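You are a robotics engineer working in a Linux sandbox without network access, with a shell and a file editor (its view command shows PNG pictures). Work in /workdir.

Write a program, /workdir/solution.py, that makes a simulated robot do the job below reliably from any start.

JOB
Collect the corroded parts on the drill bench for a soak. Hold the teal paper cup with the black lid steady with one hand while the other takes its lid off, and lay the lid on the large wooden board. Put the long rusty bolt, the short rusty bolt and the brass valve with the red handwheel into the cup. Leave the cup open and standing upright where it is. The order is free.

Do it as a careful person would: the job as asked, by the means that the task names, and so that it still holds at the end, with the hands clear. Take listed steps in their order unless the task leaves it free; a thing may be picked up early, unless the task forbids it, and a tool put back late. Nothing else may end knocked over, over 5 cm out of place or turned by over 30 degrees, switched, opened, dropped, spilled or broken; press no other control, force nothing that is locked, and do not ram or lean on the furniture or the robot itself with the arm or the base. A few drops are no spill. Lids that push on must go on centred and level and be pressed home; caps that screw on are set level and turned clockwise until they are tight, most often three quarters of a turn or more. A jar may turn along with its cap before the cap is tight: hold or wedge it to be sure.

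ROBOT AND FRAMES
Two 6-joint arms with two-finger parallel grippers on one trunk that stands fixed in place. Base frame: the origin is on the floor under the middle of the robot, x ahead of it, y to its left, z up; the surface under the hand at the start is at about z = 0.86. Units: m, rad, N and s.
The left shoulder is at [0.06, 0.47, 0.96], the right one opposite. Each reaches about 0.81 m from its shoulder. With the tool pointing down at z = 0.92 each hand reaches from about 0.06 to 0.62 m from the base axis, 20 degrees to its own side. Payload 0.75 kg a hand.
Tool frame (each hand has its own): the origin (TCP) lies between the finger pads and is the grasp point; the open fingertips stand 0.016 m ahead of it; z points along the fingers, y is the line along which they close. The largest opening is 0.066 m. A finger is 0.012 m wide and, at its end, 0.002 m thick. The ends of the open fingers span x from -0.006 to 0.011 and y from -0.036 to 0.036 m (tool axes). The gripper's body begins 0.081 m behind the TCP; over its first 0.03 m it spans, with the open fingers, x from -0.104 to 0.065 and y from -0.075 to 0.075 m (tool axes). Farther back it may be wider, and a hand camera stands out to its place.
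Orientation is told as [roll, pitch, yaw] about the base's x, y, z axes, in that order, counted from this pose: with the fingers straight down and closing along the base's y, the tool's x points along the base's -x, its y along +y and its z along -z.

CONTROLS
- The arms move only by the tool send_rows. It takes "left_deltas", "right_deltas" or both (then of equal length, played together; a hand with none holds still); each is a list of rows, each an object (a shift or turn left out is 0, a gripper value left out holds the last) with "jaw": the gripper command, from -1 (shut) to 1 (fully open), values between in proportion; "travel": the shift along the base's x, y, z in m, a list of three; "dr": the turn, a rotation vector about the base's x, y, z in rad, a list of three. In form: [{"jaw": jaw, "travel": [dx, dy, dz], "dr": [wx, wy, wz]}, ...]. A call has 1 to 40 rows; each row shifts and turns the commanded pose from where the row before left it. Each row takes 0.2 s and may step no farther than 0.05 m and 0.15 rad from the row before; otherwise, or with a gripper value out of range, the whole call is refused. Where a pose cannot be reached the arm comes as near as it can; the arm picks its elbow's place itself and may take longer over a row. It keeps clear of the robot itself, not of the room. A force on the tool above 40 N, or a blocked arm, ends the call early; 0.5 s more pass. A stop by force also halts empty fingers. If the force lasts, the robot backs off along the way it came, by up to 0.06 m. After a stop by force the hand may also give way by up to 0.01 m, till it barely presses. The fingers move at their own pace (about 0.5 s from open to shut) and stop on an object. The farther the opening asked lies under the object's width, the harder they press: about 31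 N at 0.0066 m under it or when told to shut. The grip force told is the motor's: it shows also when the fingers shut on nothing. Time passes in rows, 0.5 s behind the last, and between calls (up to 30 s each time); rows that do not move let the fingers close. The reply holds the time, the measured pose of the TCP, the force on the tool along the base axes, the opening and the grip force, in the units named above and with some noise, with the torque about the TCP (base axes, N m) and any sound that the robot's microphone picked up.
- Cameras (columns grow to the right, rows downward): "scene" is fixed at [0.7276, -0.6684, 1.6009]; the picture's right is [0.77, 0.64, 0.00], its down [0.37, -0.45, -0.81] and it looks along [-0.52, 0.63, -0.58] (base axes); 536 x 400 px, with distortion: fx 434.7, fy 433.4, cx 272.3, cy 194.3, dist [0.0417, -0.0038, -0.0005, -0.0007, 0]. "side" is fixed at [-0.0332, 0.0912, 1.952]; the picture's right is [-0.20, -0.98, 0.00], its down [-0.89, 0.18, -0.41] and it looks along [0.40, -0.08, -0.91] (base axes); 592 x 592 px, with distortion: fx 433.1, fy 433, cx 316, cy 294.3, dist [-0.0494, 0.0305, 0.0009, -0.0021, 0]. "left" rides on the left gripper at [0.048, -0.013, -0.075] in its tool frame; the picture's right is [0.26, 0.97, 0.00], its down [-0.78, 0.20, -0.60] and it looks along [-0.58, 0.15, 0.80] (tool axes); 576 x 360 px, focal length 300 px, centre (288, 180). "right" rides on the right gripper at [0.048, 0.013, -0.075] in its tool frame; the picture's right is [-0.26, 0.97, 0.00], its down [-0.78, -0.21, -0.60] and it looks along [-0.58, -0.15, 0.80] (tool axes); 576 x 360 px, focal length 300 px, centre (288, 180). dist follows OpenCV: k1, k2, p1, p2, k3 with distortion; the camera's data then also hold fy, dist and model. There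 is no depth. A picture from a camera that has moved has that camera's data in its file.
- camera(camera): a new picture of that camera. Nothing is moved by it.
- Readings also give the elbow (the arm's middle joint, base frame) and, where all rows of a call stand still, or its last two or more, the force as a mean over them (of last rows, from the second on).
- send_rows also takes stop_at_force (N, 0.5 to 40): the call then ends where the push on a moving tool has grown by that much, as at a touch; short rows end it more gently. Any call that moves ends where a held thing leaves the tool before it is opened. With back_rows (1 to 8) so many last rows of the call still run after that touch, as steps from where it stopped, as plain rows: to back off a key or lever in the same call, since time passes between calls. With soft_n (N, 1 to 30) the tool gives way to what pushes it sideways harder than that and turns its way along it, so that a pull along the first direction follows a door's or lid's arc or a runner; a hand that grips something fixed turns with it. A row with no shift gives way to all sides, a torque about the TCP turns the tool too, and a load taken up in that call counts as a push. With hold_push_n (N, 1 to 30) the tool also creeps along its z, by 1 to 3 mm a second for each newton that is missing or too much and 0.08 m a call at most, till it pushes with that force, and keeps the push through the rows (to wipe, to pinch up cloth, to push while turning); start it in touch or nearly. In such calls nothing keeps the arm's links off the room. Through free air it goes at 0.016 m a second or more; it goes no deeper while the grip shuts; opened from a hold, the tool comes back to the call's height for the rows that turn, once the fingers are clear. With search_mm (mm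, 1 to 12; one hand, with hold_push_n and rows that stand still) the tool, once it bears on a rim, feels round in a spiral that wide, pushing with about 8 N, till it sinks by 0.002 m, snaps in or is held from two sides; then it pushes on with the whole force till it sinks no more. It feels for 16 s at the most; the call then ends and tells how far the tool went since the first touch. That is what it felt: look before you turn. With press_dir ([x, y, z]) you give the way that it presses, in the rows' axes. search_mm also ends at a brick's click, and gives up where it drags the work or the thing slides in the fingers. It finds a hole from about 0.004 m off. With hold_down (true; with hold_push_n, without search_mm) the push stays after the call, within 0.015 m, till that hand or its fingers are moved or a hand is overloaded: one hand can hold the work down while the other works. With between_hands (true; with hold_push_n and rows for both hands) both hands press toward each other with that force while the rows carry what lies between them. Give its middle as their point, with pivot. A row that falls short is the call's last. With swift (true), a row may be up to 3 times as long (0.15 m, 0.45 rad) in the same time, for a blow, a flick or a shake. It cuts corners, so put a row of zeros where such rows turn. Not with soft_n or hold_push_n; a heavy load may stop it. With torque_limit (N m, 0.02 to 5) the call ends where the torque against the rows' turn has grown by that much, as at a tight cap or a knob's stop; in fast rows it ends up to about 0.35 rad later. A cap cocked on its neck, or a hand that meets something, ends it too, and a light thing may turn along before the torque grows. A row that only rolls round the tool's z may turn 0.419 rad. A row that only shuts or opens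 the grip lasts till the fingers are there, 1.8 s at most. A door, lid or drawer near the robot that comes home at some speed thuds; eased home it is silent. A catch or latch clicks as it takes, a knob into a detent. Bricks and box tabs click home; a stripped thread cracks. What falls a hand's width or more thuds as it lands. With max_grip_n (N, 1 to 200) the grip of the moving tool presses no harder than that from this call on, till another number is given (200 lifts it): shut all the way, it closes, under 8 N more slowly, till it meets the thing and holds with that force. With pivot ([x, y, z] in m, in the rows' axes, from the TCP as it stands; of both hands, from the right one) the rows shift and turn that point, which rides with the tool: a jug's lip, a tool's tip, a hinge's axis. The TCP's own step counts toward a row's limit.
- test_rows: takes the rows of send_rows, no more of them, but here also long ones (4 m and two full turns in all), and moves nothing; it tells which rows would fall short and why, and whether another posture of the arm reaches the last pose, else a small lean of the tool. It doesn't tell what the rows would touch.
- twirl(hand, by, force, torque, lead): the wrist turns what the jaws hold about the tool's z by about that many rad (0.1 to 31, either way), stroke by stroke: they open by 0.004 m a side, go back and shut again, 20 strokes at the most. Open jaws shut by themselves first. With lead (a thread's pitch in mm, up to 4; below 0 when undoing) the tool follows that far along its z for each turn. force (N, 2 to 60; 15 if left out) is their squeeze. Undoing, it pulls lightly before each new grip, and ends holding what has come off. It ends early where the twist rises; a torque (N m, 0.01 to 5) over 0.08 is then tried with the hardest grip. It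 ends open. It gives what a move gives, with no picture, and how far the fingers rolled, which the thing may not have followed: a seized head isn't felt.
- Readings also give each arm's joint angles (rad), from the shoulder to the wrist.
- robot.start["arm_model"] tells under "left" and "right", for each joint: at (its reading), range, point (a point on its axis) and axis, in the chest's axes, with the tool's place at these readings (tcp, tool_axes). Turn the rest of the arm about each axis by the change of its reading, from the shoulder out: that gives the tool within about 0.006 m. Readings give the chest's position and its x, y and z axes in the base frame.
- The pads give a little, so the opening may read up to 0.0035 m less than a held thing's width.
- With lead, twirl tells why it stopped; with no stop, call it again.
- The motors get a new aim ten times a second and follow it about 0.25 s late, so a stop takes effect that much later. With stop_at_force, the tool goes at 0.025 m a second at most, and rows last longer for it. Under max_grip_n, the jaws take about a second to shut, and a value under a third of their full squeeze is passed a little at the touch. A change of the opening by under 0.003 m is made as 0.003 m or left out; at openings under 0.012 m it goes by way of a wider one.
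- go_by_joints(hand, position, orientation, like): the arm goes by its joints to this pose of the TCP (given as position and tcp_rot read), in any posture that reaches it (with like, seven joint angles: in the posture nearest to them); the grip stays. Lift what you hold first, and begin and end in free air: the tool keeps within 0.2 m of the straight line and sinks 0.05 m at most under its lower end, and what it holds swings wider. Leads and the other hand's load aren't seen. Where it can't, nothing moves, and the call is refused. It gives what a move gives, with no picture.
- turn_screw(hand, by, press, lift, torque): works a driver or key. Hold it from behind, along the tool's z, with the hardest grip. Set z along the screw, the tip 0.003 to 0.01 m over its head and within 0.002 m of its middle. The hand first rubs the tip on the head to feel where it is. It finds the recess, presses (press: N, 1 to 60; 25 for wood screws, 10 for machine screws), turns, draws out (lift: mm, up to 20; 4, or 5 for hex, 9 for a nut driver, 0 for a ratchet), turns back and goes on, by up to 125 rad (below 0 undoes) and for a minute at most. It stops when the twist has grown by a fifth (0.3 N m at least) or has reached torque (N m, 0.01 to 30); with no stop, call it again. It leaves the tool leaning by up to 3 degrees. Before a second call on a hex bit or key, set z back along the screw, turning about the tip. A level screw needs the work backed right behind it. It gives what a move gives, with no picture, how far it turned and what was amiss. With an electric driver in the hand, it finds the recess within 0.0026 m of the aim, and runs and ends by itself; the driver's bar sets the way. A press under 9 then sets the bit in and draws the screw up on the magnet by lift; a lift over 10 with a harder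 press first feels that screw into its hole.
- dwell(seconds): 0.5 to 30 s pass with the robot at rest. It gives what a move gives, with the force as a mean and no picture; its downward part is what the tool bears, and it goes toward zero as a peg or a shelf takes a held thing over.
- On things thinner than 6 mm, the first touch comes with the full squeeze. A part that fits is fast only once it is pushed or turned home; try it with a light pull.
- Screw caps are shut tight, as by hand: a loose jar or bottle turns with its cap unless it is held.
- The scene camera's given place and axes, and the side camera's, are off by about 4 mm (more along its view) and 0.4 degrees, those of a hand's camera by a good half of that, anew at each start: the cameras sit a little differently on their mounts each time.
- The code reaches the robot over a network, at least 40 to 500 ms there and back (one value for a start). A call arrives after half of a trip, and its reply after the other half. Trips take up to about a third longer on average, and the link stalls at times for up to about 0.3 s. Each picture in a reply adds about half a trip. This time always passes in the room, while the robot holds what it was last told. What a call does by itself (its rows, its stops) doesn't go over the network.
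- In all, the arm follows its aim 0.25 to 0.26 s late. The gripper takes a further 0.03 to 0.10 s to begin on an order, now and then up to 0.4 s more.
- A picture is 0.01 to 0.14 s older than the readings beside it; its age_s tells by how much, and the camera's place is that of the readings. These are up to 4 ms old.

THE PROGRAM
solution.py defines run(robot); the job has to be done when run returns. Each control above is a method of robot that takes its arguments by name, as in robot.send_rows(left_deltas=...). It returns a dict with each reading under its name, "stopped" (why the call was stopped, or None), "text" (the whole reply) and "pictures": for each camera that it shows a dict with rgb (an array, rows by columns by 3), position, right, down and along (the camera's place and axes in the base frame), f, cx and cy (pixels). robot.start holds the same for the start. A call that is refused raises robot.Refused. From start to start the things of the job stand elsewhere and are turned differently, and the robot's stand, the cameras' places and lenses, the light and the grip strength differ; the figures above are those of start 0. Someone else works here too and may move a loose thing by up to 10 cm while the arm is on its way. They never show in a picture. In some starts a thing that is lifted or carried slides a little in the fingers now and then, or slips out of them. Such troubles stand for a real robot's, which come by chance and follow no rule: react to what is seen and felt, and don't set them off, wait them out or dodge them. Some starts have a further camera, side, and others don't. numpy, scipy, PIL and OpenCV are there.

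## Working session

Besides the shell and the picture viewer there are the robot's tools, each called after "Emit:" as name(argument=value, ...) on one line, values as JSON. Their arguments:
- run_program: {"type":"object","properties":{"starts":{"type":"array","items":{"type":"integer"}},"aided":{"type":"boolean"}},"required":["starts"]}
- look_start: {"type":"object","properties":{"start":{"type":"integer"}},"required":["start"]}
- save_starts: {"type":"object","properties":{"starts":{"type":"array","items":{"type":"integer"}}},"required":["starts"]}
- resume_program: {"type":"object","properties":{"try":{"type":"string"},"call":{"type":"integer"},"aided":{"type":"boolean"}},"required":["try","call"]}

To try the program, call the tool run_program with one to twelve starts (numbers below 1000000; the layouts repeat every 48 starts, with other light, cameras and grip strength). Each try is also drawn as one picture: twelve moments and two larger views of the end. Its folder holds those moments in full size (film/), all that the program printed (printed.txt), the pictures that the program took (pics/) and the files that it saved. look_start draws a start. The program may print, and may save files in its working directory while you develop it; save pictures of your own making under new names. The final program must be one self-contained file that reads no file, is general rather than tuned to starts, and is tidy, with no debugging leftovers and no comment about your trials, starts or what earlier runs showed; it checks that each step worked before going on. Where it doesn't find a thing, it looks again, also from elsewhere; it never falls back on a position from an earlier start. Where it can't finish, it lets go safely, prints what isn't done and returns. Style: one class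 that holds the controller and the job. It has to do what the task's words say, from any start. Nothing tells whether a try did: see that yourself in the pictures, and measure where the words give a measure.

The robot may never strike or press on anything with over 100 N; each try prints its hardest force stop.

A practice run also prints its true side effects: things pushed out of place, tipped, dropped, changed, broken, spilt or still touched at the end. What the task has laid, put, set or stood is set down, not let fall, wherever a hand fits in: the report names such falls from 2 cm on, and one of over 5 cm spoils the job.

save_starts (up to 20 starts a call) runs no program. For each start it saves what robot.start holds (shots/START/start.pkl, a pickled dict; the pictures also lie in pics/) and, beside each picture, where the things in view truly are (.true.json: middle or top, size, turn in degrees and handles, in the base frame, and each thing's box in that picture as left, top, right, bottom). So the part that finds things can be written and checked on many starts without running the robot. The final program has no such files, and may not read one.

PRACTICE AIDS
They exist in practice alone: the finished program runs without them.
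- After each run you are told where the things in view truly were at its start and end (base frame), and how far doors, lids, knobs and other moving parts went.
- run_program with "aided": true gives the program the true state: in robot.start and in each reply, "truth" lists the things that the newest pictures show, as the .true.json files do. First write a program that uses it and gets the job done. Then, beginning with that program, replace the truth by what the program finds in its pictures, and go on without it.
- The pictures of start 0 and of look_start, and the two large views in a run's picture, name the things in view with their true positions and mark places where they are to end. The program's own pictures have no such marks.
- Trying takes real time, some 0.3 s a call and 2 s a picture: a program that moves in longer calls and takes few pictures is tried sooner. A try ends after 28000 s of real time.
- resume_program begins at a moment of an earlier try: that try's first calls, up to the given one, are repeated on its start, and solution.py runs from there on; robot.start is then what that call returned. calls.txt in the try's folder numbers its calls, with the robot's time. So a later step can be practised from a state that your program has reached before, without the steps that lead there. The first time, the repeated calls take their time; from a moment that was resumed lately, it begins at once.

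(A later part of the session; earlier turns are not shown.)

```bash
cd /workdir && wc -l src/* && cat src/a_geometry.py src/b_vision.py
```

```text
  309 src/a_geometry.py
  229 src/b_vision.py
  202 src/c_things.py
  461 src/d_controller.py
  446 src/e_job.py
    4 src/z_run.py
 1651 total
"""Takes the lid off the paper cup, lays it on the board and puts the corroded parts into the cup.

The left hand holds the cup and the right hand does the rest. Both arms are first calibrated by
looking at the cup; from then on every pose is a true pose in the base frame (m, rad, N).
"""
import re
from contextlib import suppress
from functools import reduce
from itertools import chain, islice, product
from operator import attrgetter
from types import SimpleNamespace

import cv2
import numpy as np
from scipy.ndimage import map_coordinates
from scipy.optimize import least_squares
from scipy.spatial import cKDTree
from scipy.spatial.transform import Rotation

# ---------------------------------------------------------------------------------- the robot

UP = np.array([0.0, 0.0, 1.0])
SIDE = {"left": 1, "right": -1}
OTHER = {"left": "right", "right": "left"}
SHOULDER = {hand: np.array([0.06, 0.47 * side, 0.96]) for hand, side in SIDE.items()}
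UPPER_ARM, FOREARM, HAND = np.array([0.05955, 0.0, 0.3]), 0.3, 0.1998
# The joints stay inside their ranges and the elbow bent: a stretched arm misreads the force on its tool.
JOINT_LOW = np.array([-2.95, -1.71, 0.58, -2.95, -1.73, -2.95])
JOINT_HIGH = np.array([2.95, 1.12, 2.9, 2.95, 2.1, 2.95])
BENT = 0.95                             # with a straighter elbow the arm moves slowly
JOINT_SWEEP = np.array([0.6, 0.6, 0.45, 0.15, 0.2, 0.12])    # m that the hand moves for a rad
REST = np.array([0.0, -0.7, 1.7, 0.0, 1.9, 0.0])
TOOL_DOWN = np.diag([-1.0, 1.0, -1.0])
WIDE, TIP = 0.066, 0.016                # the full opening; the fingertips' lead on the TCP

# The right hand's camera in the tool frame (columns: right, down, along); the left is its mirror.
CAMERA_PLACE = np.array([0.0476, 0.0127, -0.0747])
CAMERA_AXES = np.array([[-0.256, -0.7758, -0.5767], [0.9667, -0.2054, -0.1528], [0.0, -0.5966, 0.8025]])
# Four edges of the open fingers in that camera: both ends (column, row, tool y) and the outer side.
FINGER_EDGES = (((175.3, 143.0, -0.0385), (116.9, 174.3, -0.044), 1),
                ((196.9, 175.2, -0.0345), (179.8, 259.6, -0.0355), -1),
                ((405.5, 88.4, 0.0385), (490.5, 94.6, 0.044), -1),
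                ((395.1, 135.8, 0.0345), (442.2, 224.3, 0.0355), 1))
# Sections of a finger (z, x from, x to, thickness) and the outline of the gripper's body.
FINGER = ((TIP, -0.006, 0.006, 0.003), (-0.002, -0.009, 0.01, 0.007),
          (-0.02, -0.0125, 0.0145, 0.012), (-0.05, -0.02, 0.023, 0.022))
GRIPPER = np.array([(x, y, z) for z, xs, ys in (
    (-0.081, (-0.025, 0.03), (-0.072, -0.036, 0.0, 0.036, 0.072)),
    (-0.125, (-0.025, 0.03), (-0.072, 0.072)),
    (-0.078, (0.063,), (-0.02, 0.0, 0.02)),
    (-0.105, (-0.104, -0.06), (-0.022, 0.0, 0.022)),
    (-0.14, (-0.12, -0.06, 0.05), (-0.025, 0.025))) for x in xs for y in ys])

# The estimate: for each arm its joint offsets and its camera's shift and turn; then the cup.
ARM_STATE = {"left": slice(0, 12), "right": slice(12, 24)}
CUP_STATE = slice(24, 29)
ARM_DOUBT = [0.02, 0.008, 0.005, 0.06, 0.04, 0.06, 0.0015, 0.0015, 0.003, 0.004, 0.004, 0.004]

# --------------------------------------------------------------------------------- the things

TABLE = 0.86
BENCH_COLOUR = (212, 184, 151)
CELL = 0.004                            # the step of the bench's map
MAP = np.stack(np.broadcast_arrays(np.arange(0.2, 0.88, CELL)[:, None], np.arange(-0.7, 1.0, CELL), TABLE), -1)
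# A cup's pose is the middle of the teal wall's foot and the lean of its axis: x, y, z, ax, ay.
CUP_FOOT, CUP_RADIUS, CUP_FLARE, CUP_WALL = TABLE + 0.0025, 0.0305, 0.0838, 0.155
CUP_GRIP, CUP_SQUASH = 14, 0.11         # the force that the cup is held with, and how it flattens it
CUP_GRIP_HEIGHT = TABLE + 0.028
CUP_LEAD = 0.015                        # how far the held cup's axis lies ahead of the TCP
CUP_RIM, LID_RADIUS, LID_HEIGHT = 0.1595, 0.046, 0.018
LID_DIP, LID_LEAD = 0.21, 0.047         # the fingers' dip under the lid; its middle's lead on the TCP
# The printed dots: five rows of twelve, every second row staggered, with a wider gap at the seam.
DOT_ROWS, DOT_RADIUS, DOT_FLARE = np.array([0.0168, 0.0371, 0.1059, 0.1262, 0.1465]), 0.03145, 0.0864
DOT_ANGLES = 0.5066 * (np.arange(12) + np.arange(5)[:, None] % 2 / 2)
# Each part: how far from its middle it is gripped; the opening to take it with; the openings at which
# it is held; the rolls about its length at which it can rest; the slant at which it goes into the cup;
# its shape as balls (x, y, z, radius) and as drums (axis, from, to, radius, whether reddish).
PARTS = {name: SimpleNamespace(
    grip=half - 0.026, wide=0.034, held=(0.006, 0.024), rolls=[0], slant=-0.35,
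    balls=np.array([(x, 0, 0, 0.006) for x in np.linspace(0.005 - half, half - 0.011, count)] + [(half - 0.007, 0, 0.001, 0.0095)]),
    drums=[(0, -half, half, 0.006, True), (0, half - 0.008, half, 0.0103, True)])
    for name, half, count in (("long bolt", 0.054, 16), ("short bolt", 0.039, 11))}
PARTS["valve"] = SimpleNamespace(
    grip=0.024, wide=0.052, held=(0.022, 0.04), rolls=[0, 1.44, np.pi], slant=0.0,
    balls=np.array([(-0.022, 0, 0, 0.0155), (-0.008, 0, 0, 0.013), (0.008, 0, 0, 0.013), (0.022, 0, 0, 0.0155), (0, 0, 0.017, 0.011)]
                   + [(0.0175 * np.cos(a), 0.0175 * np.sin(a), 0.038, 0.003) for a in np.arange(16) * np.pi / 8]),
    drums=[(0, -0.035, -0.022, 0.016, False), (0, 0.022, 0.035, 0.016, False), (0, -0.03, 0.03, 0.012, False),
           (2, 0.0, 0.022, 0.011, False), (2, 0.035, 0.041, 0.02, True)])
BOARD_TOP, BOARD_SIZE = TABLE + 0.03, np.array([0.26, 0.15])
# The drill press as boxes about its spindle: base, table, vise, vise screw, chuck, head, feed lever.
DRILL = np.array([[-0.12, -0.095, TABLE, 0.2, 0.095, 0.897], [-0.085, -0.085, 1.025, 0.085, 0.085, 1.05],
                  [-0.08, -0.04, 1.0, 0.2, 0.04, 1.09], [-0.148, -0.032, 1.038, -0.08, 0.032, 1.102],
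                  [-0.03, -0.03, 1.09, 0.2, 0.03, 1.3], [-0.08, -0.08, 1.27, 0.3, 0.08, 1.6],
                  [-0.092, -0.12, 1.19, 0.15, -0.08, 1.44]])
DRILL_PLACES = np.array(list(product(np.arange(0.52, 0.62, 0.01), np.arange(0.2, 0.9, 0.01), [0])))
CLUTTER = np.array([[0.2, -1, TABLE, 1, 1, TABLE + 0.06]])   # the layer in which loose things may lie
SEARCH_SPOTS = [(x, y) for x in (0.34, 0.5, 0.65) for y in (-0.1, -0.3, 0.1, -0.48, 0.28)]
# The wall, the robot's mast and the bases of its arms.
ROOM = np.array([[0.86, -2, 0, 2, 2, 3], [-1, -0.12, 0, 0.0, 0.12, 3],
                 [-0.04, 0.37, 0, 0.14, 0.57, 1.0], [-0.04, -0.57, 0, 0.14, -0.37, 1.0]])


# ------------------------------------------------------------------------------------ geometry

def norm(vector):
    return np.linalg.norm(vector, axis=-1)


def unit(vector):
    return vector / (norm(vector)[..., None] + 1e-12)


def turn(rotation_vector):
    return cv2.Rodrigues(np.array(rotation_vector, float))[0]


def turn_between(first, second):
    return Rotation.from_matrix(second @ first.T).as_rotvec()


def about_z(angle):
    c, s = np.cos(angle), np.sin(angle)
    return np.array([[c, -s, 0], [s, c, 0], [0, 0, 1]])


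def about_y(angle):
    c, s = np.cos(angle), np.sin(angle)
    return np.array([[c, 0, s], [0, 1, 0], [-s, 0, c]])


def level(heading):
    """The level unit vector(s) of a heading."""
    return np.stack([np.cos(heading), np.sin(heading), np.zeros_like(heading)], -1)


def heading_of(vector):
    return np.arctan2(vector[1], vector[0])


def tool_axes(heading, dip, roll=0.0):
    """Fingers along the heading, dipping; at roll 0 they close level and the camera is below."""
    return about_z(heading) @ about_y(dip + np.pi / 2) @ about_z(roll)


def slope(function, at, step=1e-5):
    """The Jacobian of a function, by differences."""
    value = function(at)
    return np.stack([(function(at + step * e) - value) / step for e in np.eye(len(at))], -1)


def forward(hand, q):
    """The TCP, the tool's axes and the elbow at the joint angles q."""
    base = about_z(q[0])
    elbow = SHOULDER[hand] + base @ about_y(q[1]) @ UPPER_ARM
    forearm = base @ about_y(q[1] + q[2])
    axes = forearm @ about_z(q[3]) @ about_y(q[4]) @ about_z(q[5])
    return elbow + FOREARM * forearm[:, 2] + HAND * axes[:, 2], axes, elbow


def inverse(hand, place, axes):
    """The joint angles of a pose, for each of the wrist's two postures that is within range."""
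    wrist = place - HAND * axes[:, 2] - SHOULDER[hand]
    upper, crook = norm(UPPER_ARM), np.arctan2(UPPER_ARM[0], UPPER_ARM[2])
    cosine = (wrist @ wrist - upper ** 2 - FOREARM ** 2) / (2 * upper * FOREARM)
    if abs(cosine) > 1:
        return []
    bend = np.arccos(cosine)
    lean = (np.arctan2(norm(wrist[:2]), wrist[2]) - crook
            - np.arctan2(FOREARM * np.sin(bend), upper + FOREARM * cosine))
    arm = [heading_of(wrist), lean, bend + crook]
    m = (about_z(arm[0]) @ about_y(arm[1] + arm[2])).T @ axes
    both = [np.array(arm + [np.arctan2(s * m[1, 2], s * m[0, 2]), s * np.arccos(np.clip(m[2, 2], -1, 1)),
                            np.arctan2(s * m[2, 1], -s * m[2, 0])]) for s in (1, -1)]
    return [q for q in both if np.all((q > JOINT_LOW) & (q < JOINT_HIGH))]


def straight(hand, q, place, axes, step=0.02, jump=0.4):
    """The joint path along a straight line from q to a pose, or None if the arm can't follow it."""
    start, start_axes, _ = forward(hand, q)
    twist = turn_between(start_axes, axes)
    count = int(max(norm(place - start) / step, norm(twist) / (5 * step))) + 1
    path = []
    for share in np.arange(1, count + 1) / count:
        near = [p for p in inverse(hand, start + share * (place - start), turn(share * twist) @ start_axes)
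                if np.abs(p - q).max() < jump]
        if not near:
            return None
        q = near[0]
        path.append(q)
    return path


def joint_signs(hand):
    return np.array([-SIDE[hand], 1, 1, -SIDE[hand], 1, -SIDE[hand]])


def joint_play(hand, q):
    """By how much each motor's aim must lead the joint to move it down, and to move it up."""
    place, axes, _ = forward(hand, q)
    reach = norm((place - HAND * axes[:, 2] - SHOULDER[hand])[:2])
    return (np.array([-0.002, -0.095 * reach, -0.011, -0.003, -0.002, -0.003]),
            np.array([0.002, -0.012 * reach, 0.002, 0.003, 0.002, 0.003]))


def finger_points(opening, side):
    return np.array([(x, side * (opening / 2 + y), z) for z, *xs, thick in FINGER for x in xs for y in (0, thick)])


def camera_mount(hand):
    mirror = np.diag([1, -SIDE[hand], 1])
    return mirror @ CAMERA_PLACE, mirror @ CAMERA_AXES @ np.diag([-SIDE[hand], 1, 1])


def camera_pose(hand, read_q, errors):
    """Where a hand's camera truly is, given the joint readings and that arm's estimated errors."""
    place, axes, _ = forward(hand, read_q + errors[:6])
    seat, seat_axes = camera_mount(hand)
    return place + axes @ (seat + seat_axes @ errors[6:9]), axes @ seat_axes @ turn(errors[9:])


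def arm_balls(hand, q, opening, load=None):
    """The arm as balls (x, y, z, radius), with those of a load that are given in the tool frame."""
    place, axes, elbow = forward(hand, q)
    tool = np.vstack([finger_points(opening, 1), finger_points(opening, -1), GRIPPER])
    tool = np.c_[tool, np.zeros(len(tool))]
    if load is not None:
        tool = np.vstack([tool, load])
    wrist = place - HAND * axes[:, 2]
    links = np.vstack([np.linspace(elbow, wrist, 7), np.linspace(SHOULDER[hand], elbow, 5)[2:-1],
                       wrist + np.outer([0.045, 0.09], axes[:, 2])])
    return np.vstack([np.c_[place + tool[:, :3] @ axes.T, tool[:, 3]], np.c_[links, np.full(len(links), 0.04)]])


def gap_to_boxes(balls, boxes):
    """The least gap between balls and upright boxes (low corner, high corner)."""
    if not len(boxes):
        return np.inf
    out = np.maximum(boxes[:, :3] - balls[:, None, :3], balls[:, None, :3] - boxes[:, 3:])
    return ((norm(np.maximum(out, 0)) + np.minimum(out.max(-1), 0)).min(1) - balls[:, 3]).min()


def gap_to_balls(balls, others):
    if not len(others):
        return np.inf
    return (norm(balls[:, None, :3] - others[:, :3]) - balls[:, None, 3] - others[:, 3]).min()


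def least_circle(points, radii):
    """The middle and radius of the least level circle about these balls."""
    outline = points[:, None, :2] + radii[:, None, None] * level(np.arange(12) * np.pi / 6)[:, :2]
    middle, radius = cv2.minEnclosingCircle(np.float32(1000 * outline.reshape(-1, 2)))
    return np.r_[middle, 0] / 1000, radius / 1000


def cup_axes(cup):
    axis = unit(np.array([cup[3], cup[4], 1.0]))
    first = unit(np.cross([0, 1, 0], axis))
    return np.c_[first, np.cross(axis, first), axis]


def cup_frame(cup, squash):
    """The cup's axes as a grip flattens them; the squash is its direction, as long as its share."""
    return (np.eye(3) - np.outer(squash, unit(squash))) @ cup_axes(cup)


def on_cup(cup, angle, height, radius=None, squash=0 * UP):
    """Points of the cup's wall, or at another radius about its axis."""
    radius = CUP_RADIUS + CUP_FLARE * height if radius is None else radius
    local = np.stack(np.broadcast_arrays(radius * np.cos(angle), radius * np.sin(angle), height), -1)
    return cup[:3] + local @ cup_frame(cup, squash).T


def gap_to_cup(balls, cup, height):
    local = (balls[:, :3] - cup[:3]) @ cup_axes(cup)
    aside = norm(local[:, :2]) - np.minimum(CUP_RADIUS + 0.1 * local[:, 2], LID_RADIUS)
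    above = local[:, 2] - height
    inside = np.minimum(np.maximum(aside, above), 0)
    return (np.hypot(np.maximum(aside, 0), np.maximum(above, 0)) + inside - balls[:, 3]).min()


def cup_balls(cup):
    heights = np.linspace(0.03, CUP_RIM - 0.01, 5)
    return np.c_[on_cup(cup, 0, heights, 0), CUP_RADIUS + 0.004 + CUP_FLARE * heights]


def lid_balls(middle, axes):
    """The lid as a ring of balls in the plane of the first two axes."""
    return np.c_[middle + 0.035 * level(np.arange(10) * np.pi / 5) @ axes.T, np.full(10, 0.013)]


def part_pose(part):
    """The origin and axes of a part that rests on its support, rolled about its length."""
    balls, axes = PARTS[part.name].balls, about_z(part.heading) @ turn([part.roll, 0, 0])
    return np.r_[part.place, part.support - (balls[:, :3] @ axes[2] - balls[:, 3]).min()], axes


def placed_balls(name, origin, axes):
    balls = PARTS[name].balls
    return np.c_[origin + balls[:, :3] @ axes.T, balls[:, 3]]


def part_balls(part):
    return placed_balls(part.name, *part_pose(part))


def in_tool(balls, place, axes):
    return np.c_[(balls[:, :3] - place) @ axes, balls[:, 3]]


# ------------------------------------------------------------------------------------ pictures

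def make_view(picture):
    left, _, right = np.linalg.svd(np.array([picture["right"], picture["down"], picture["along"]], float).T)
    rgb = np.asarray(picture["rgb"], np.float32)
    lens = [[picture["f"], 0, picture["cx"] - 0.5], [0, picture.get("fy", picture["f"]), picture["cy"] - 0.5], [0, 0, 1]]
    return SimpleNamespace(rgb=rgb, place=np.array(picture["position"], float), axes=left @ right,
                           lens=np.array(lens, float), dist=np.array(picture.get("dist", np.zeros(5)), float),
                           hidden=np.zeros(rgb.shape[:2], np.uint8), hand=None, read_q=None, squash=0 * UP)


def project(view, points):
    local = (points - view.place) @ view.axes
    x, y = np.moveaxis(local[..., :2] / np.maximum(local[..., 2:], 1e-3), -1, 0)
    k1, k2, p1, p2, k3 = view.dist
    r = np.minimum(x * x + y * y, 2.0)
    gain = 1 + r * (k1 + r * (k2 + r * k3))
    bent = np.stack([x * gain + 2 * p1 * x * y + p2 * (r + 2 * x * x),
                     y * gain + 2 * p2 * x * y + p1 * (r + 2 * y * y)], -1)
    return np.clip(bent * np.diag(view.lens)[:2] + view.lens[:2, 2], -5000, 5000)


def rays(view, pixels):
    flat = cv2.undistortPoints(np.array(pixels, float).reshape(-1, 1, 2), view.lens, view.dist)[:, 0]
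    return unit(np.c_[flat, np.ones(len(flat))] @ view.axes.T)


def at_height(view, pixels, height):
    """Where the rays of these pixels meet a level plane."""
    along = rays(view, pixels)
    return view.place + along * (height - view.place[2]) / along[:, 2:]


def sample(image, pixels, outside=0.0):
    return map_coordinates(image, [pixels[..., 1], pixels[..., 0]], order=1, cval=outside, output=np.float32)


def paint_hull(mask, pixels):
    cv2.fillConvexPoly(mask, cv2.convexHull(np.round(pixels).astype(np.int32).reshape(-1, 2)), 1)
    return mask


def paint_arm(view, balls):
    """Marks what an arm hides in a view."""
    balls = balls[(balls[:, :3] - view.place) @ view.axes[:, 2] > 0.03]
    sizes = (balls[:, 3] + 0.018) * view.lens[0, 0] / ((balls[:, :3] - view.place) @ view.axes[:, 2])
    for middle, size in zip(project(view, balls[:, :3]), sizes):
        cv2.circle(view.hidden, (int(middle[0]), int(middle[1])), int(size), 1, -1)


def grown(mask, pixels):
    return cv2.dilate(mask.astype(np.uint8), np.ones((2 * pixels + 1,) * 2, np.uint8)) > 0


def finger_edge_shifts(view):
    """How far each end of the four finger edges lies from its nominal place (px; nan if unclear)."""
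    brightness = view.rgb.max(2)[:, ::-SIDE[view.hand]] + 25
    along, across = np.linspace(0, 1, 30), np.arange(-22, 22.1, 0.25)
    shifts = np.full((len(FINGER_EDGES), 2), np.nan)
    for i, (first, last, side) in enumerate(FINGER_EDGES):
        line = np.linspace(first[:2], last[:2], len(along))
        outward = side * unit(line[-1] - line[0]) @ [[0, 1], [-1, 0]]
        profile = sample(brightness, line[:, None] + across[:, None] * outward, 255)
        rise = profile[:, 8:] / profile[:, :-8]
        clear = rise.max(1) > 1.65
        if clear.sum() < 20:
            continue
        near = np.abs(np.arange(len(across) - 1) - rise.argmax(1)[:, None] - 4) < 12
        weight = np.maximum(np.diff(profile), 0) ** 2 * near + 1e-9
        found = weight @ (across[:-1] + 0.125) / weight.sum(1)
        fit = np.polyfit(along[clear], found[clear], 1)
        if np.std((found - np.polyval(fit, along))[clear]) < 0.4:
            shifts[i] = np.polyval(fit, [0, 1])
    return shifts.ravel()


def finger_edge_slopes(hand, focal=300.0):
    """How those shifts follow the camera's shift and turn on its mount."""
    rows = []
    for first, last, side in FINGER_EDGES:
        outward = side * unit(np.subtract(last, first)[:2]) @ [[0, 1], [-1, 0]]
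        for column, row, y in (first, last):
            ray = np.array([(column - 287.5) / focal, (row - 179.5) / focal, 1])
            depth = (y - CAMERA_PLACE[1]) / (CAMERA_AXES @ ray)[1]
            mirror = [-SIDE[hand], 1, 1]
            by_shift = -focal / depth * np.append(outward, -outward @ ray[:2]) * mirror
            rows.append(np.r_[by_shift, np.cross(ray * depth * mirror, by_shift)])
    return np.array(rows)


def bench_colours(view):
    """The colours of the well lit parts of the bench top in a view."""
    pixels = project(view, MAP[27:150:3, 25:350:3].reshape(-1, 3))
    colours = np.stack([sample(channel, pixels) for channel in cv2.split(view.rgb)], -1)
    colours = colours[(sample(view.hidden, pixels, 1) < 0.5) & (colours[:, 0] > 1.02 * colours[:, 2] + 5)]
    return colours[colours[:, 1] > 0.65 * np.percentile(colours[:, 1], 85)] if len(colours) else colours


def balance(view, bench):
    """Adds masks of colours to a view; they go by log ratios to the bench's colour."""
    red, light, blue = cv2.split(np.log(cv2.GaussianBlur(view.rgb, (0, 0), 0.7) / np.float32(bench) + 0.02))
    red, blue = red - light, blue - light
    warmth, hue = red - blue, red + blue
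    view.light, view.red, view.blue = light, red, blue
    view.teal = (red < -0.24) & (blue < -0.5 * red + 0.03) & (blue > -0.2)
    view.bench = (warmth < 0.15) & (light > -0.7) & ((warmth > -0.17) | (light > -0.1)) & ~view.teal
    view.wood = (warmth > 0.17) & (hue < 0.2) & ~view.teal
    view.grey = (warmth < 0.05) & ~view.bench & ~view.teal
    view.rust = (warmth > 0.12) & (light < -0.45) & (hue > 0.03) & (red < 0.5)
    view.brass = (warmth > 0.1) & (light < -0.35) & (hue < 0.03) & ~view.teal
    view.wheel = (red > 0.45) & (hue > 0.4)


def cup_guesses(view):
    """Upright cups that would explain the teal patches on the bench, the largest first."""
    _, _, stats, middles = cv2.connectedComponentsWithStats(view.teal.astype(np.uint8))
    guesses = []
    for i in 1 + np.argsort(-stats[1:, 4]):
        x, y, z = at_height(view, middles[i], CUP_FOOT + 0.07)[0]
        area = stats[i, 4] * (norm([x, y, z] - view.place) / view.lens[0, 0]) ** 2
        if 0.15 < x < 0.8 and abs(y) < 0.7 and 0.0006 < area < 0.03 and stats[i, 4] > 60:
            guesses.append(np.array([x, y, CUP_FOOT, 0, 0]))
    return guesses[:3]


def cup_outline(view, cup, count=40):
    """The teal wall's outline in a view: its pixels and their outward normals."""
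    eye = np.linalg.solve(cup_frame(cup, view.squash), view.place - cup[:3])
    facing = heading_of(eye)
    half = np.arccos(min((CUP_RADIUS + CUP_FLARE * eye[2]) / norm(eye[:2]), 0.999))
    share, ones = (np.arange(count) + 0.5) / count, np.ones(count)
    angle = facing + half * np.r_[-ones, 0.9 * (2 * share - 1), ones, 0.85 * (1 - 2 * share)]
    height = CUP_WALL * np.r_[0.94 * share[::-1], 0 * ones, 0.94 * share, ones]
    pixels = project(view, on_cup(cup, angle, height, squash=view.squash))
    along = np.gradient(pixels.reshape(4, count, 2), axis=1).reshape(-1, 2)
    return pixels, unit(along) @ [[0, 1], [-1, 0]]


def teal_border(view, near):
    """The border of the teal patches in a region, as far as nothing in front of them cuts it."""
    _, labels = cv2.connectedComponents(view.teal.astype(np.uint8))
    counts = np.bincount(labels[near & view.teal], minlength=2)
    if counts.max() < 40:
        return np.zeros((0, 2))
    patch = np.isin(labels, np.flatnonzero(counts > 0.08 * counts.max())).astype(np.uint8)
    border = np.vstack(cv2.findContours(patch, cv2.RETR_EXTERNAL, cv2.CHAIN_APPROX_NONE)[0])[:, 0]
    unsure = np.pad(view.hidden[3:-3, 3:-3], 3, constant_values=1) > 0
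    dented = ~grown(paint_hull(np.zeros_like(patch), border) == 0, 2)
    green, mask = view.rgb[..., 1], patch.astype(np.float32)
    outer = cv2.blur(green * (1 - mask), (5, 5)) / (cv2.blur(1 - mask, (5, 5)) + 1e-6)
    inner = cv2.blur(green * mask, (7, 7)) / (cv2.blur(mask, (7, 7)) + 1e-6)
    border = border[~(unsure | dented & (outer > 0.85 * inner))[border[:, 1], border[:, 0]]]
    return border[::1 + len(border) // 300].astype(float)


def fit_cup_outline(view, guess, doubt):
    """The cup whose outline fits the teal border, and the share of the border that it explains."""
    near = grown(paint_hull(np.zeros_like(view.hidden), cup_outline(view, guess)[0]), 15)
    border = teal_border(view, near)
    if len(border) < 30:
        return None, 0.0
    cup, stiffness = guess, np.diag(1 / np.square(doubt))
    for scale in np.geomspace(30, 0.8, 18):
        pixels, normals = cup_outline(view, cup)
        nearest = cKDTree(pixels).query(border)[1]
        miss = ((border - pixels[nearest]) * normals[nearest]).sum(1)
        jacobian = slope(lambda c: (cup_outline(view, c)[0] * normals).sum(1), cup)[nearest]
        weighted = jacobian.T * 0.1 / (scale + miss ** 2 / scale) ** 2
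        cup = cup + np.linalg.solve(weighted @ jacobian + stiffness, weighted @ miss - stiffness @ (cup - guess))
    return cup, np.mean(np.abs(miss) < 1.5)


def white_dots(view):
    """The middles of the whole, elliptic white dots on teal ground."""
    teal = view.teal
    count, labels, stats, _ = cv2.connectedComponentsWithStats((~teal).astype(np.uint8), connectivity=4)
    dots = []
    for i in range(1, count):
        x, y, width, height, area = stats[i]
        if not 12 <= area <= 1500 or min(x, y, teal.shape[1] - x - width, teal.shape[0] - y - height) < 4:
            continue
        window = np.s_[y - 3:y + height + 3, x - 3:x + width + 3]
        blob, red = labels[window] == i, view.rgb[window][..., 0]
        dark, bright = np.median(red[grown(blob, 3) & teal[window]]), np.percentile(red[blob], 80)
        if bright < 1.3 * dark + 5:
            continue
        m = cv2.moments(np.clip(2 * (red - dark) / (bright - dark) - 0.5, 0, 1) * grown(blob, 1))
        if m["m00"] > 5 and m["m00"] ** 2 > 0.9 * 4 * np.pi * np.sqrt(max(m["mu20"] * m["mu02"] - m["mu11"] ** 2, 0)):
            dots.append((x - 3 + m["m10"] / m["m00"], y - 3 + m["m01"] / m["m00"]))
    return np.array(dots).reshape(-1, 2)


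def fit_cup_dots(view, cup):
    """The cup's pose and its covariance from the printed dots, starting from a near pose."""
    dots = white_dots(view)
    if len(dots) < 6:
        return None
    flattened = 1.0
    for _ in range(3):
        to_cup = np.linalg.inv(cup_frame(cup, flattened * view.squash)).T
        eye, along = (view.place - cup[:3]) @ to_cup, rays(view, dots) @ to_cup
        radius = DOT_RADIUS + DOT_FLARE * eye[2]
        a = norm(along[:, :2]) ** 2 - (DOT_FLARE * along[:, 2]) ** 2
        b = along[:, :2] @ eye[:2] - DOT_FLARE * along[:, 2] * radius
        c = eye[:2] @ eye[:2] - radius ** 2
        hits = eye + along * ((-b - np.sqrt(np.maximum(b * b - a * c, 0))) / a)[:, None]
        row = np.abs(hits[:, 2:] - DOT_ROWS).argmin(1)
        sure = np.abs(hits[:, 2] - DOT_ROWS[row]) < 0.005
        phases = np.arange(0, 2 * np.pi, 0.02)
        match = np.exp(200 * (np.cos(heading_of(hits.T)[:, None] - DOT_ANGLES[row] - phases[:, None, None]) - 1))
        best = (match.max(2) @ sure).argmax()
        sure &= match[best].max(1) > 0.5
        if sure.sum() < 6:
            return None
        phase, angle, height = phases[best], DOT_ANGLES[row, match[best].argmax(1)][sure], DOT_ROWS[row[sure]]

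        def misses(x, start=cup):
            points = on_cup(x[:5], angle + x[5], height, DOT_RADIUS + DOT_FLARE * height, x[6] * view.squash)
            return np.r_[(project(view, points) - dots[sure]).ravel(), (x[:5] - start) * [10, 10, 10, 3, 3], x[6] - 1]

        fit = least_squares(misses, np.r_[cup, phase, flattened], x_scale=[1e-3] * 3 + [1e-2] * 3 + [0.1],
                            loss="cauchy", f_scale=0.4)
        cup, flattened = fit.x[:5], fit.x[6]
    if np.sum(norm(fit.fun[:-6].reshape(-1, 2)) < 0.8) < max(6, 0.7 * sure.sum()):
        return None
    view.flattened = flattened
    return cup, 0.09 * np.linalg.inv(fit.jac.T @ fit.jac + 1e-6 * np.eye(7))[:5, :5]
```

```bash
cd /workdir && cat src/c_things.py
```

```text
def on_map(view, mask, height):
    """A view's mask as it falls on the bench's map at a height; hidden cells are left out."""
    pixels = project(view, MAP + (height - TABLE) * UP).astype(np.float32)
    steep = view.place[2] - height > 0.4 * norm(MAP[..., :2] - view.place[:2])
    return steep & (cv2.remap((mask & (view.hidden == 0)).astype(np.uint8), pixels, None, cv2.INTER_NEAREST) > 0)


def closed(mask, gap):
    """A mask on the map with its gaps up to this width filled."""
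    return cv2.morphologyEx(mask.astype(np.uint8), cv2.MORPH_CLOSE, np.ones((int(gap / CELL) | 1,) * 2)) > 0


def opened(mask, width):
    """A mask on the map without what is narrower than this."""
    return ~closed(~mask, width)


def wood_evidence(view):
    """For each cell of the map: 1 if the view shows a piece of wood on it, -1 if bare bench, else 0."""
    wood = np.all([closed(on_map(view, view.wood, z), 0.02) for z in (TABLE + 0.003, BOARD_TOP)], axis=0)
    pale = view.bench & (view.red - view.blue < 0.1)
    bare = on_map(view, pale, TABLE) | on_map(view, pale, BOARD_TOP)
    return np.where(wood & (MAP[..., 0] > 0.33), 1.0, -1.0 * bare)


def fit_board(votes):
    """How far each cell of the map lies inside the board that fits the votes best; None if none does."""
    def inside(offsets, angle):
        return (BOARD_SIZE / 2 - np.abs(offsets @ about_z(angle)[:2, :2])).min(-1)

    votes, fits = np.sign(votes), []
    for angle in np.arange(18) * np.pi / 18:
        depth = inside(CELL * np.moveaxis(np.mgrid[-45:46, -45:46], 0, -1), angle)
        within, around = (cv2.filter2D(votes, -1, kernel / kernel.sum(), borderType=cv2.BORDER_CONSTANT)
                          for kernel in (depth > 0, (depth <= 0) & (depth > -0.02)))
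        best = np.unravel_index((within - 0.5 * around).argmax(), votes.shape)
        fits.append((within[best] - 0.5 * around[best], within[best], MAP[best][:2], angle))
    _, share, middle, angle = max(fits, key=lambda fit: fit[0])
    return inside(MAP[..., :2] - middle, angle) if share > 0.45 else None


def distances(mask):
    """How far each cell of the map lies inside a mask (m)."""
    return CELL * cv2.distanceTransform(np.pad(mask, 1, "edge").astype(np.uint8), cv2.DIST_L2, 5)[1:-1, 1:-1]


def map_value(field, points):
    cells = np.clip(np.round((points[..., :2] - MAP[0, 0, :2]) / CELL).astype(int), 0, np.array(field.shape) - 1)
    return field[cells[..., 0], cells[..., 1]]


def drill_evidence(view):
    """How much more dark than bright bench the drill's outline would cover at each of its places (m2)."""
    votes = ((1.0 * view.grey - (view.bench & (view.light > -0.3))) * (view.hidden == 0))[::4, ::4]
    ground = at_height(view, 4 * np.argwhere(np.ones_like(votes))[:, ::-1], TABLE)
    on_bench = ((ground - view.place) @ view.axes[:, 2] > 0) & np.all(np.abs(ground[:, :2] - [0.57, 0.5]) < [0.24, 0.6], 1)
    votes *= on_bench.reshape(votes.shape)
    corners = np.array([list(product(*box.reshape(2, 3).T)) for box in DRILL[:3]])
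    covered = [votes[reduce(paint_hull, boxes, np.zeros(votes.shape, np.uint8)) > 0].sum()
               for boxes in project(view, DRILL_PLACES[:, None, None] + corners) / 4]
    return covered * (4 * norm(DRILL_PLACES + TABLE * UP - view.place) / view.lens[0, 0]) ** 2


def cover(view, balls, pixels):
    """How much of each pixel the balls cover."""
    radii = balls[:, 3] * view.lens[0, 0] / np.maximum((balls[:, :3] - view.place) @ view.axes[:, 2], 0.02)
    offsets = pixels[:, None] - project(view, balls[:, :3])
    return np.clip(radii + 0.5 - np.sqrt(np.einsum("ijk,ijk->ij", offsets, offsets)), 0, 1)


def fit_part(view, guesses):
    """Moves the best of the guessed parts till its outline covers the most of its colours.

    Shares of that outline's area: found is on those colours, missed on bare ground, beside left out.
    """
    name, middle = guesses[0].name, np.r_[guesses[0].place, guesses[0].support + 0.015]
    scale = view.lens[0, 0] / max((middle - view.place) @ view.axes[:, 2], 0.05)
    steps = np.arange(-0.13 * scale, 0.13 * scale, max(1, round(0.0018 * scale)))
    pixels = np.round(project(view, middle) + np.stack(np.meshgrid(steps, steps), -1).reshape(-1, 2))
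    reach = np.vstack([part_balls(guess) for guess in guesses]) + [0, 0, 0, 0.018]
    pixels = pixels[cover(view, reach[::1 + len(reach) // 60], pixels).max(1) > 0]
    free = view.hidden == 0
    colours = (view.brass, view.wheel) if name == "valve" else (view.rust,)
    match = np.stack([sample(colour & free, pixels) for colour in colours], -1)
    ground = sample((view.bench | view.wood) & free, pixels) * (1 - match.max(1))
    wheel = PARTS[name].balls[:, 2] > 0.03

    def rated(part, way=0.0, angle=0.0):
        part = SimpleNamespace(**{**vars(part), "place": part.place + way, "heading": part.heading + angle})
        covered = cover(view, part_balls(part), pixels)
        rim = covered[:, wheel].max(1, initial=0)
        body = covered[:, ~wheel].max(1) * (1 - rim)
        sums = (body @ match.max(1) + rim @ match[:, -1], body @ ground + rim @ (ground + match[:, 0]),
                (1 - body - rim) @ match.max(1))
        part.found, part.missed, part.beside = np.array(sums) / ((body + rim).sum() + 1e-6)
        part.score = sums[0] - sums[1]
        return part

    def refined(part):
        for step in (0.006, 0.003, 0.0015, 0.0007):
            for _ in range(6):
                along = step * level(part.heading)[:2]
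                moves = ((along, 0), (along[::-1] * [-1, 1], 0), (0 * along, step / 0.03))
                best = max((rated(part, sign * way, sign * angle) for way, angle in moves for sign in (1, -1)), key=score)
                if best.score <= part.score:
                    break
                part = best
        return part

    score = attrgetter("score")
    part = max(map(refined, sorted(map(rated, guesses), key=score)[-3:]), key=score)
    ring = cover(view, part_balls(part) + [0, 0, 0, 0.01], pixels).max(1) - cover(view, part_balls(part), pixels).max(1)
    part.clear = ring @ ground / (ring.sum() + 1e-6)
    if name != "valve":
        ends = cover(view, part_balls(part)[[0, -1]] + np.outer([-0.015, 0.018], [*level(part.heading), 0]), pixels)
        part.clear = min(part.clear, 0.2 + (ground @ ends / (ends.sum(0) + 1e-6)).min())
    part.whole = min(part.found, part.clear) > (0.5 if name == "valve" else 0.7) and part.beside < 0.5
    part.near = view.hand is not None
    return part


def fit_hold(view, name, hold, place, axes):
    """A held part's origin and axes in the tool frame, as it has turned and slid between the fingers."""
    warm = (view.red - view.blue > 0.08) & ~view.teal
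    votes = [2 * mask - 1 for mask in (warm, warm & (view.red + view.blue > 0.05))]
    ring, pads = level(np.arange(12) * np.pi / 6), 0.008 * UP
    drums = [(np.roll(np.vstack([radius * ring + end * UP for end in ends]), axis + 1, 1), reddish)
             for axis, *ends, radius, reddish in PARTS[name].drums]

    def moved(by):
        pivot = about_y(by[1] / 0.04)
        return pivot @ (hold[0] - pads) + pads + by * [1, 0, 1], pivot @ hold[1]

    def score(by):
        (origin, own_axes), masks = moved(by), np.zeros((2, *warm.shape), np.uint8)
        for points, reddish in drums:
            paint_hull(masks[int(reddish)], project(view, place + (origin + points @ own_axes.T) @ axes.T))
        return votes[0][masks[0] > masks[1]].sum() + votes[1][masks[1] > 0].sum() - 30000 * norm(by * [1, 0.5, 1])

    best = max(np.array(list(product((-0.01, 0, 0.01), np.arange(-0.03, 0.061, 0.01), (-0.005, 0, 0.005)))), key=score)
    for step in np.repeat((0.004, 0.002, 0.001), 3):
        best = max(best + step * np.array(list(product((0, 1, -1), repeat=3))), key=score)
    return moved(best)


def patches(view, mask, least, most):
    """The pixels of each patch of a mask that lies on the bench and is of about this area (m2)."""
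    count, labels = cv2.connectedComponents(grown(mask & (view.hidden == 0), 1).astype(np.uint8))
    for i in np.flatnonzero(np.bincount(labels[mask], minlength=count) > 8):
        pixels = np.argwhere((labels == i) & mask)[:, ::-1]
        middle = at_height(view, pixels.mean(0), TABLE + 0.02)[0]
        area = len(pixels) * ((middle - view.place) @ view.axes[:, 2] / view.lens[0, 0]) ** 2
        steep = view.place[2] - TABLE > 0.45 * norm(middle - view.place) and (middle - view.place) @ view.axes[:, 2] > 0
        if i and steep and least < area < most and 0.22 < middle[0] < 0.8 and abs(middle[1]) < 0.68:
            yield pixels


def find_parts(view, names, wood):
    """The best fit of each of these parts that a view shows as a whole, on the bench or on the wood."""
    def guess(name, place, heading, roll=0.0):
        return SimpleNamespace(name=name, place=place[:2], heading=heading, roll=roll, support=support)

    def support_of(pixels):
        return BOARD_TOP if map_value(wood, at_height(view, pixels.mean(0), BOARD_TOP + 0.01)[0]) > 0.01 else TABLE

    fits = []
    for pixels in patches(view, view.rust & ~grown(view.wheel, 2), 0.0003, 0.003) if set(names) - {"valve"} else ():
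        support = support_of(pixels)
        points = at_height(view, pixels, support + 0.008)
        along = np.linalg.svd(points - points.mean(0), full_matrices=False)[2][0]
        first, last = np.percentile((points - points.mean(0)) @ along, [1, 99])
        name, half = ("long bolt", 0.054) if last - first > 0.092 else ("short bolt", 0.039)
        if name in names and 0.05 < last - first < 0.14:
            fits.append(fit_part(view, [guess(name, points.mean(0) + along * (end - sign * half), heading_of(along) + flip)
                                        for end, sign in ((first, -1), (last, 1)) for flip in (0, np.pi)]))
    for pixels in patches(view, view.wheel, 0.00005, 0.002) if "valve" in names else ():
        support, guesses = support_of(pixels), []
        for heading, roll in product(np.arange(12) * np.pi / 6, PARTS["valve"].rolls):
            origin, axes = part_pose(guess("valve", np.zeros(2), heading, roll))
            hub = origin + 0.038 * axes[:, 2]
            guesses.append(guess("valve", at_height(view, pixels.mean(0), hub[2])[0] - hub, heading, roll))
        fits.append(fit_part(view, guesses))
    return {fit.name: fit for fit in sorted(fits, key=lambda fit: fit.found - fit.missed - fit.beside) if fit.whole}


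def find_traces(view, names, wood):
    """Places on the bench that show the colours of these parts."""
    masks = [view.wheel] * ("valve" in names) + [view.rust & ~grown(view.wheel, 4)] * bool(set(names) - {"valve"})
    places = [at_height(view, pixels.mean(0), TABLE + 0.02)[0, :2]
              for mask in masks for pixels in patches(view, mask, 0.00015, 0.003)]
    return [place for place in places if 0.25 < place[0] < 0.7 and abs(place[1] + 0.1) < 0.5 and map_value(wood, place) < -0.02]


def find_lid(view, height):
    """The middle of the lid if a view shows it lying at this height, else None."""
    dark = on_map(view, view.grey, height + 0.012)
    other = on_map(view, view.bench | view.wood, height + 0.012)
    radius = CELL * norm(np.moveaxis(np.mgrid[-18:19, -18:19], 0, -1))
    disc, ring = radius < LID_RADIUS - 0.004, (radius > LID_RADIUS + 0.012) & (radius < LID_RADIUS + 0.025)
    inside, outside = (cv2.filter2D(1.0 * dark - other, -1, kernel / kernel.sum()) for kernel in (disc, ring))
    best = np.unravel_index((inside - outside).argmax(), inside.shape)
    return np.r_[MAP[best][:2], height] if inside[best] > 0.6 and outside[best] < -0.6 else None
```

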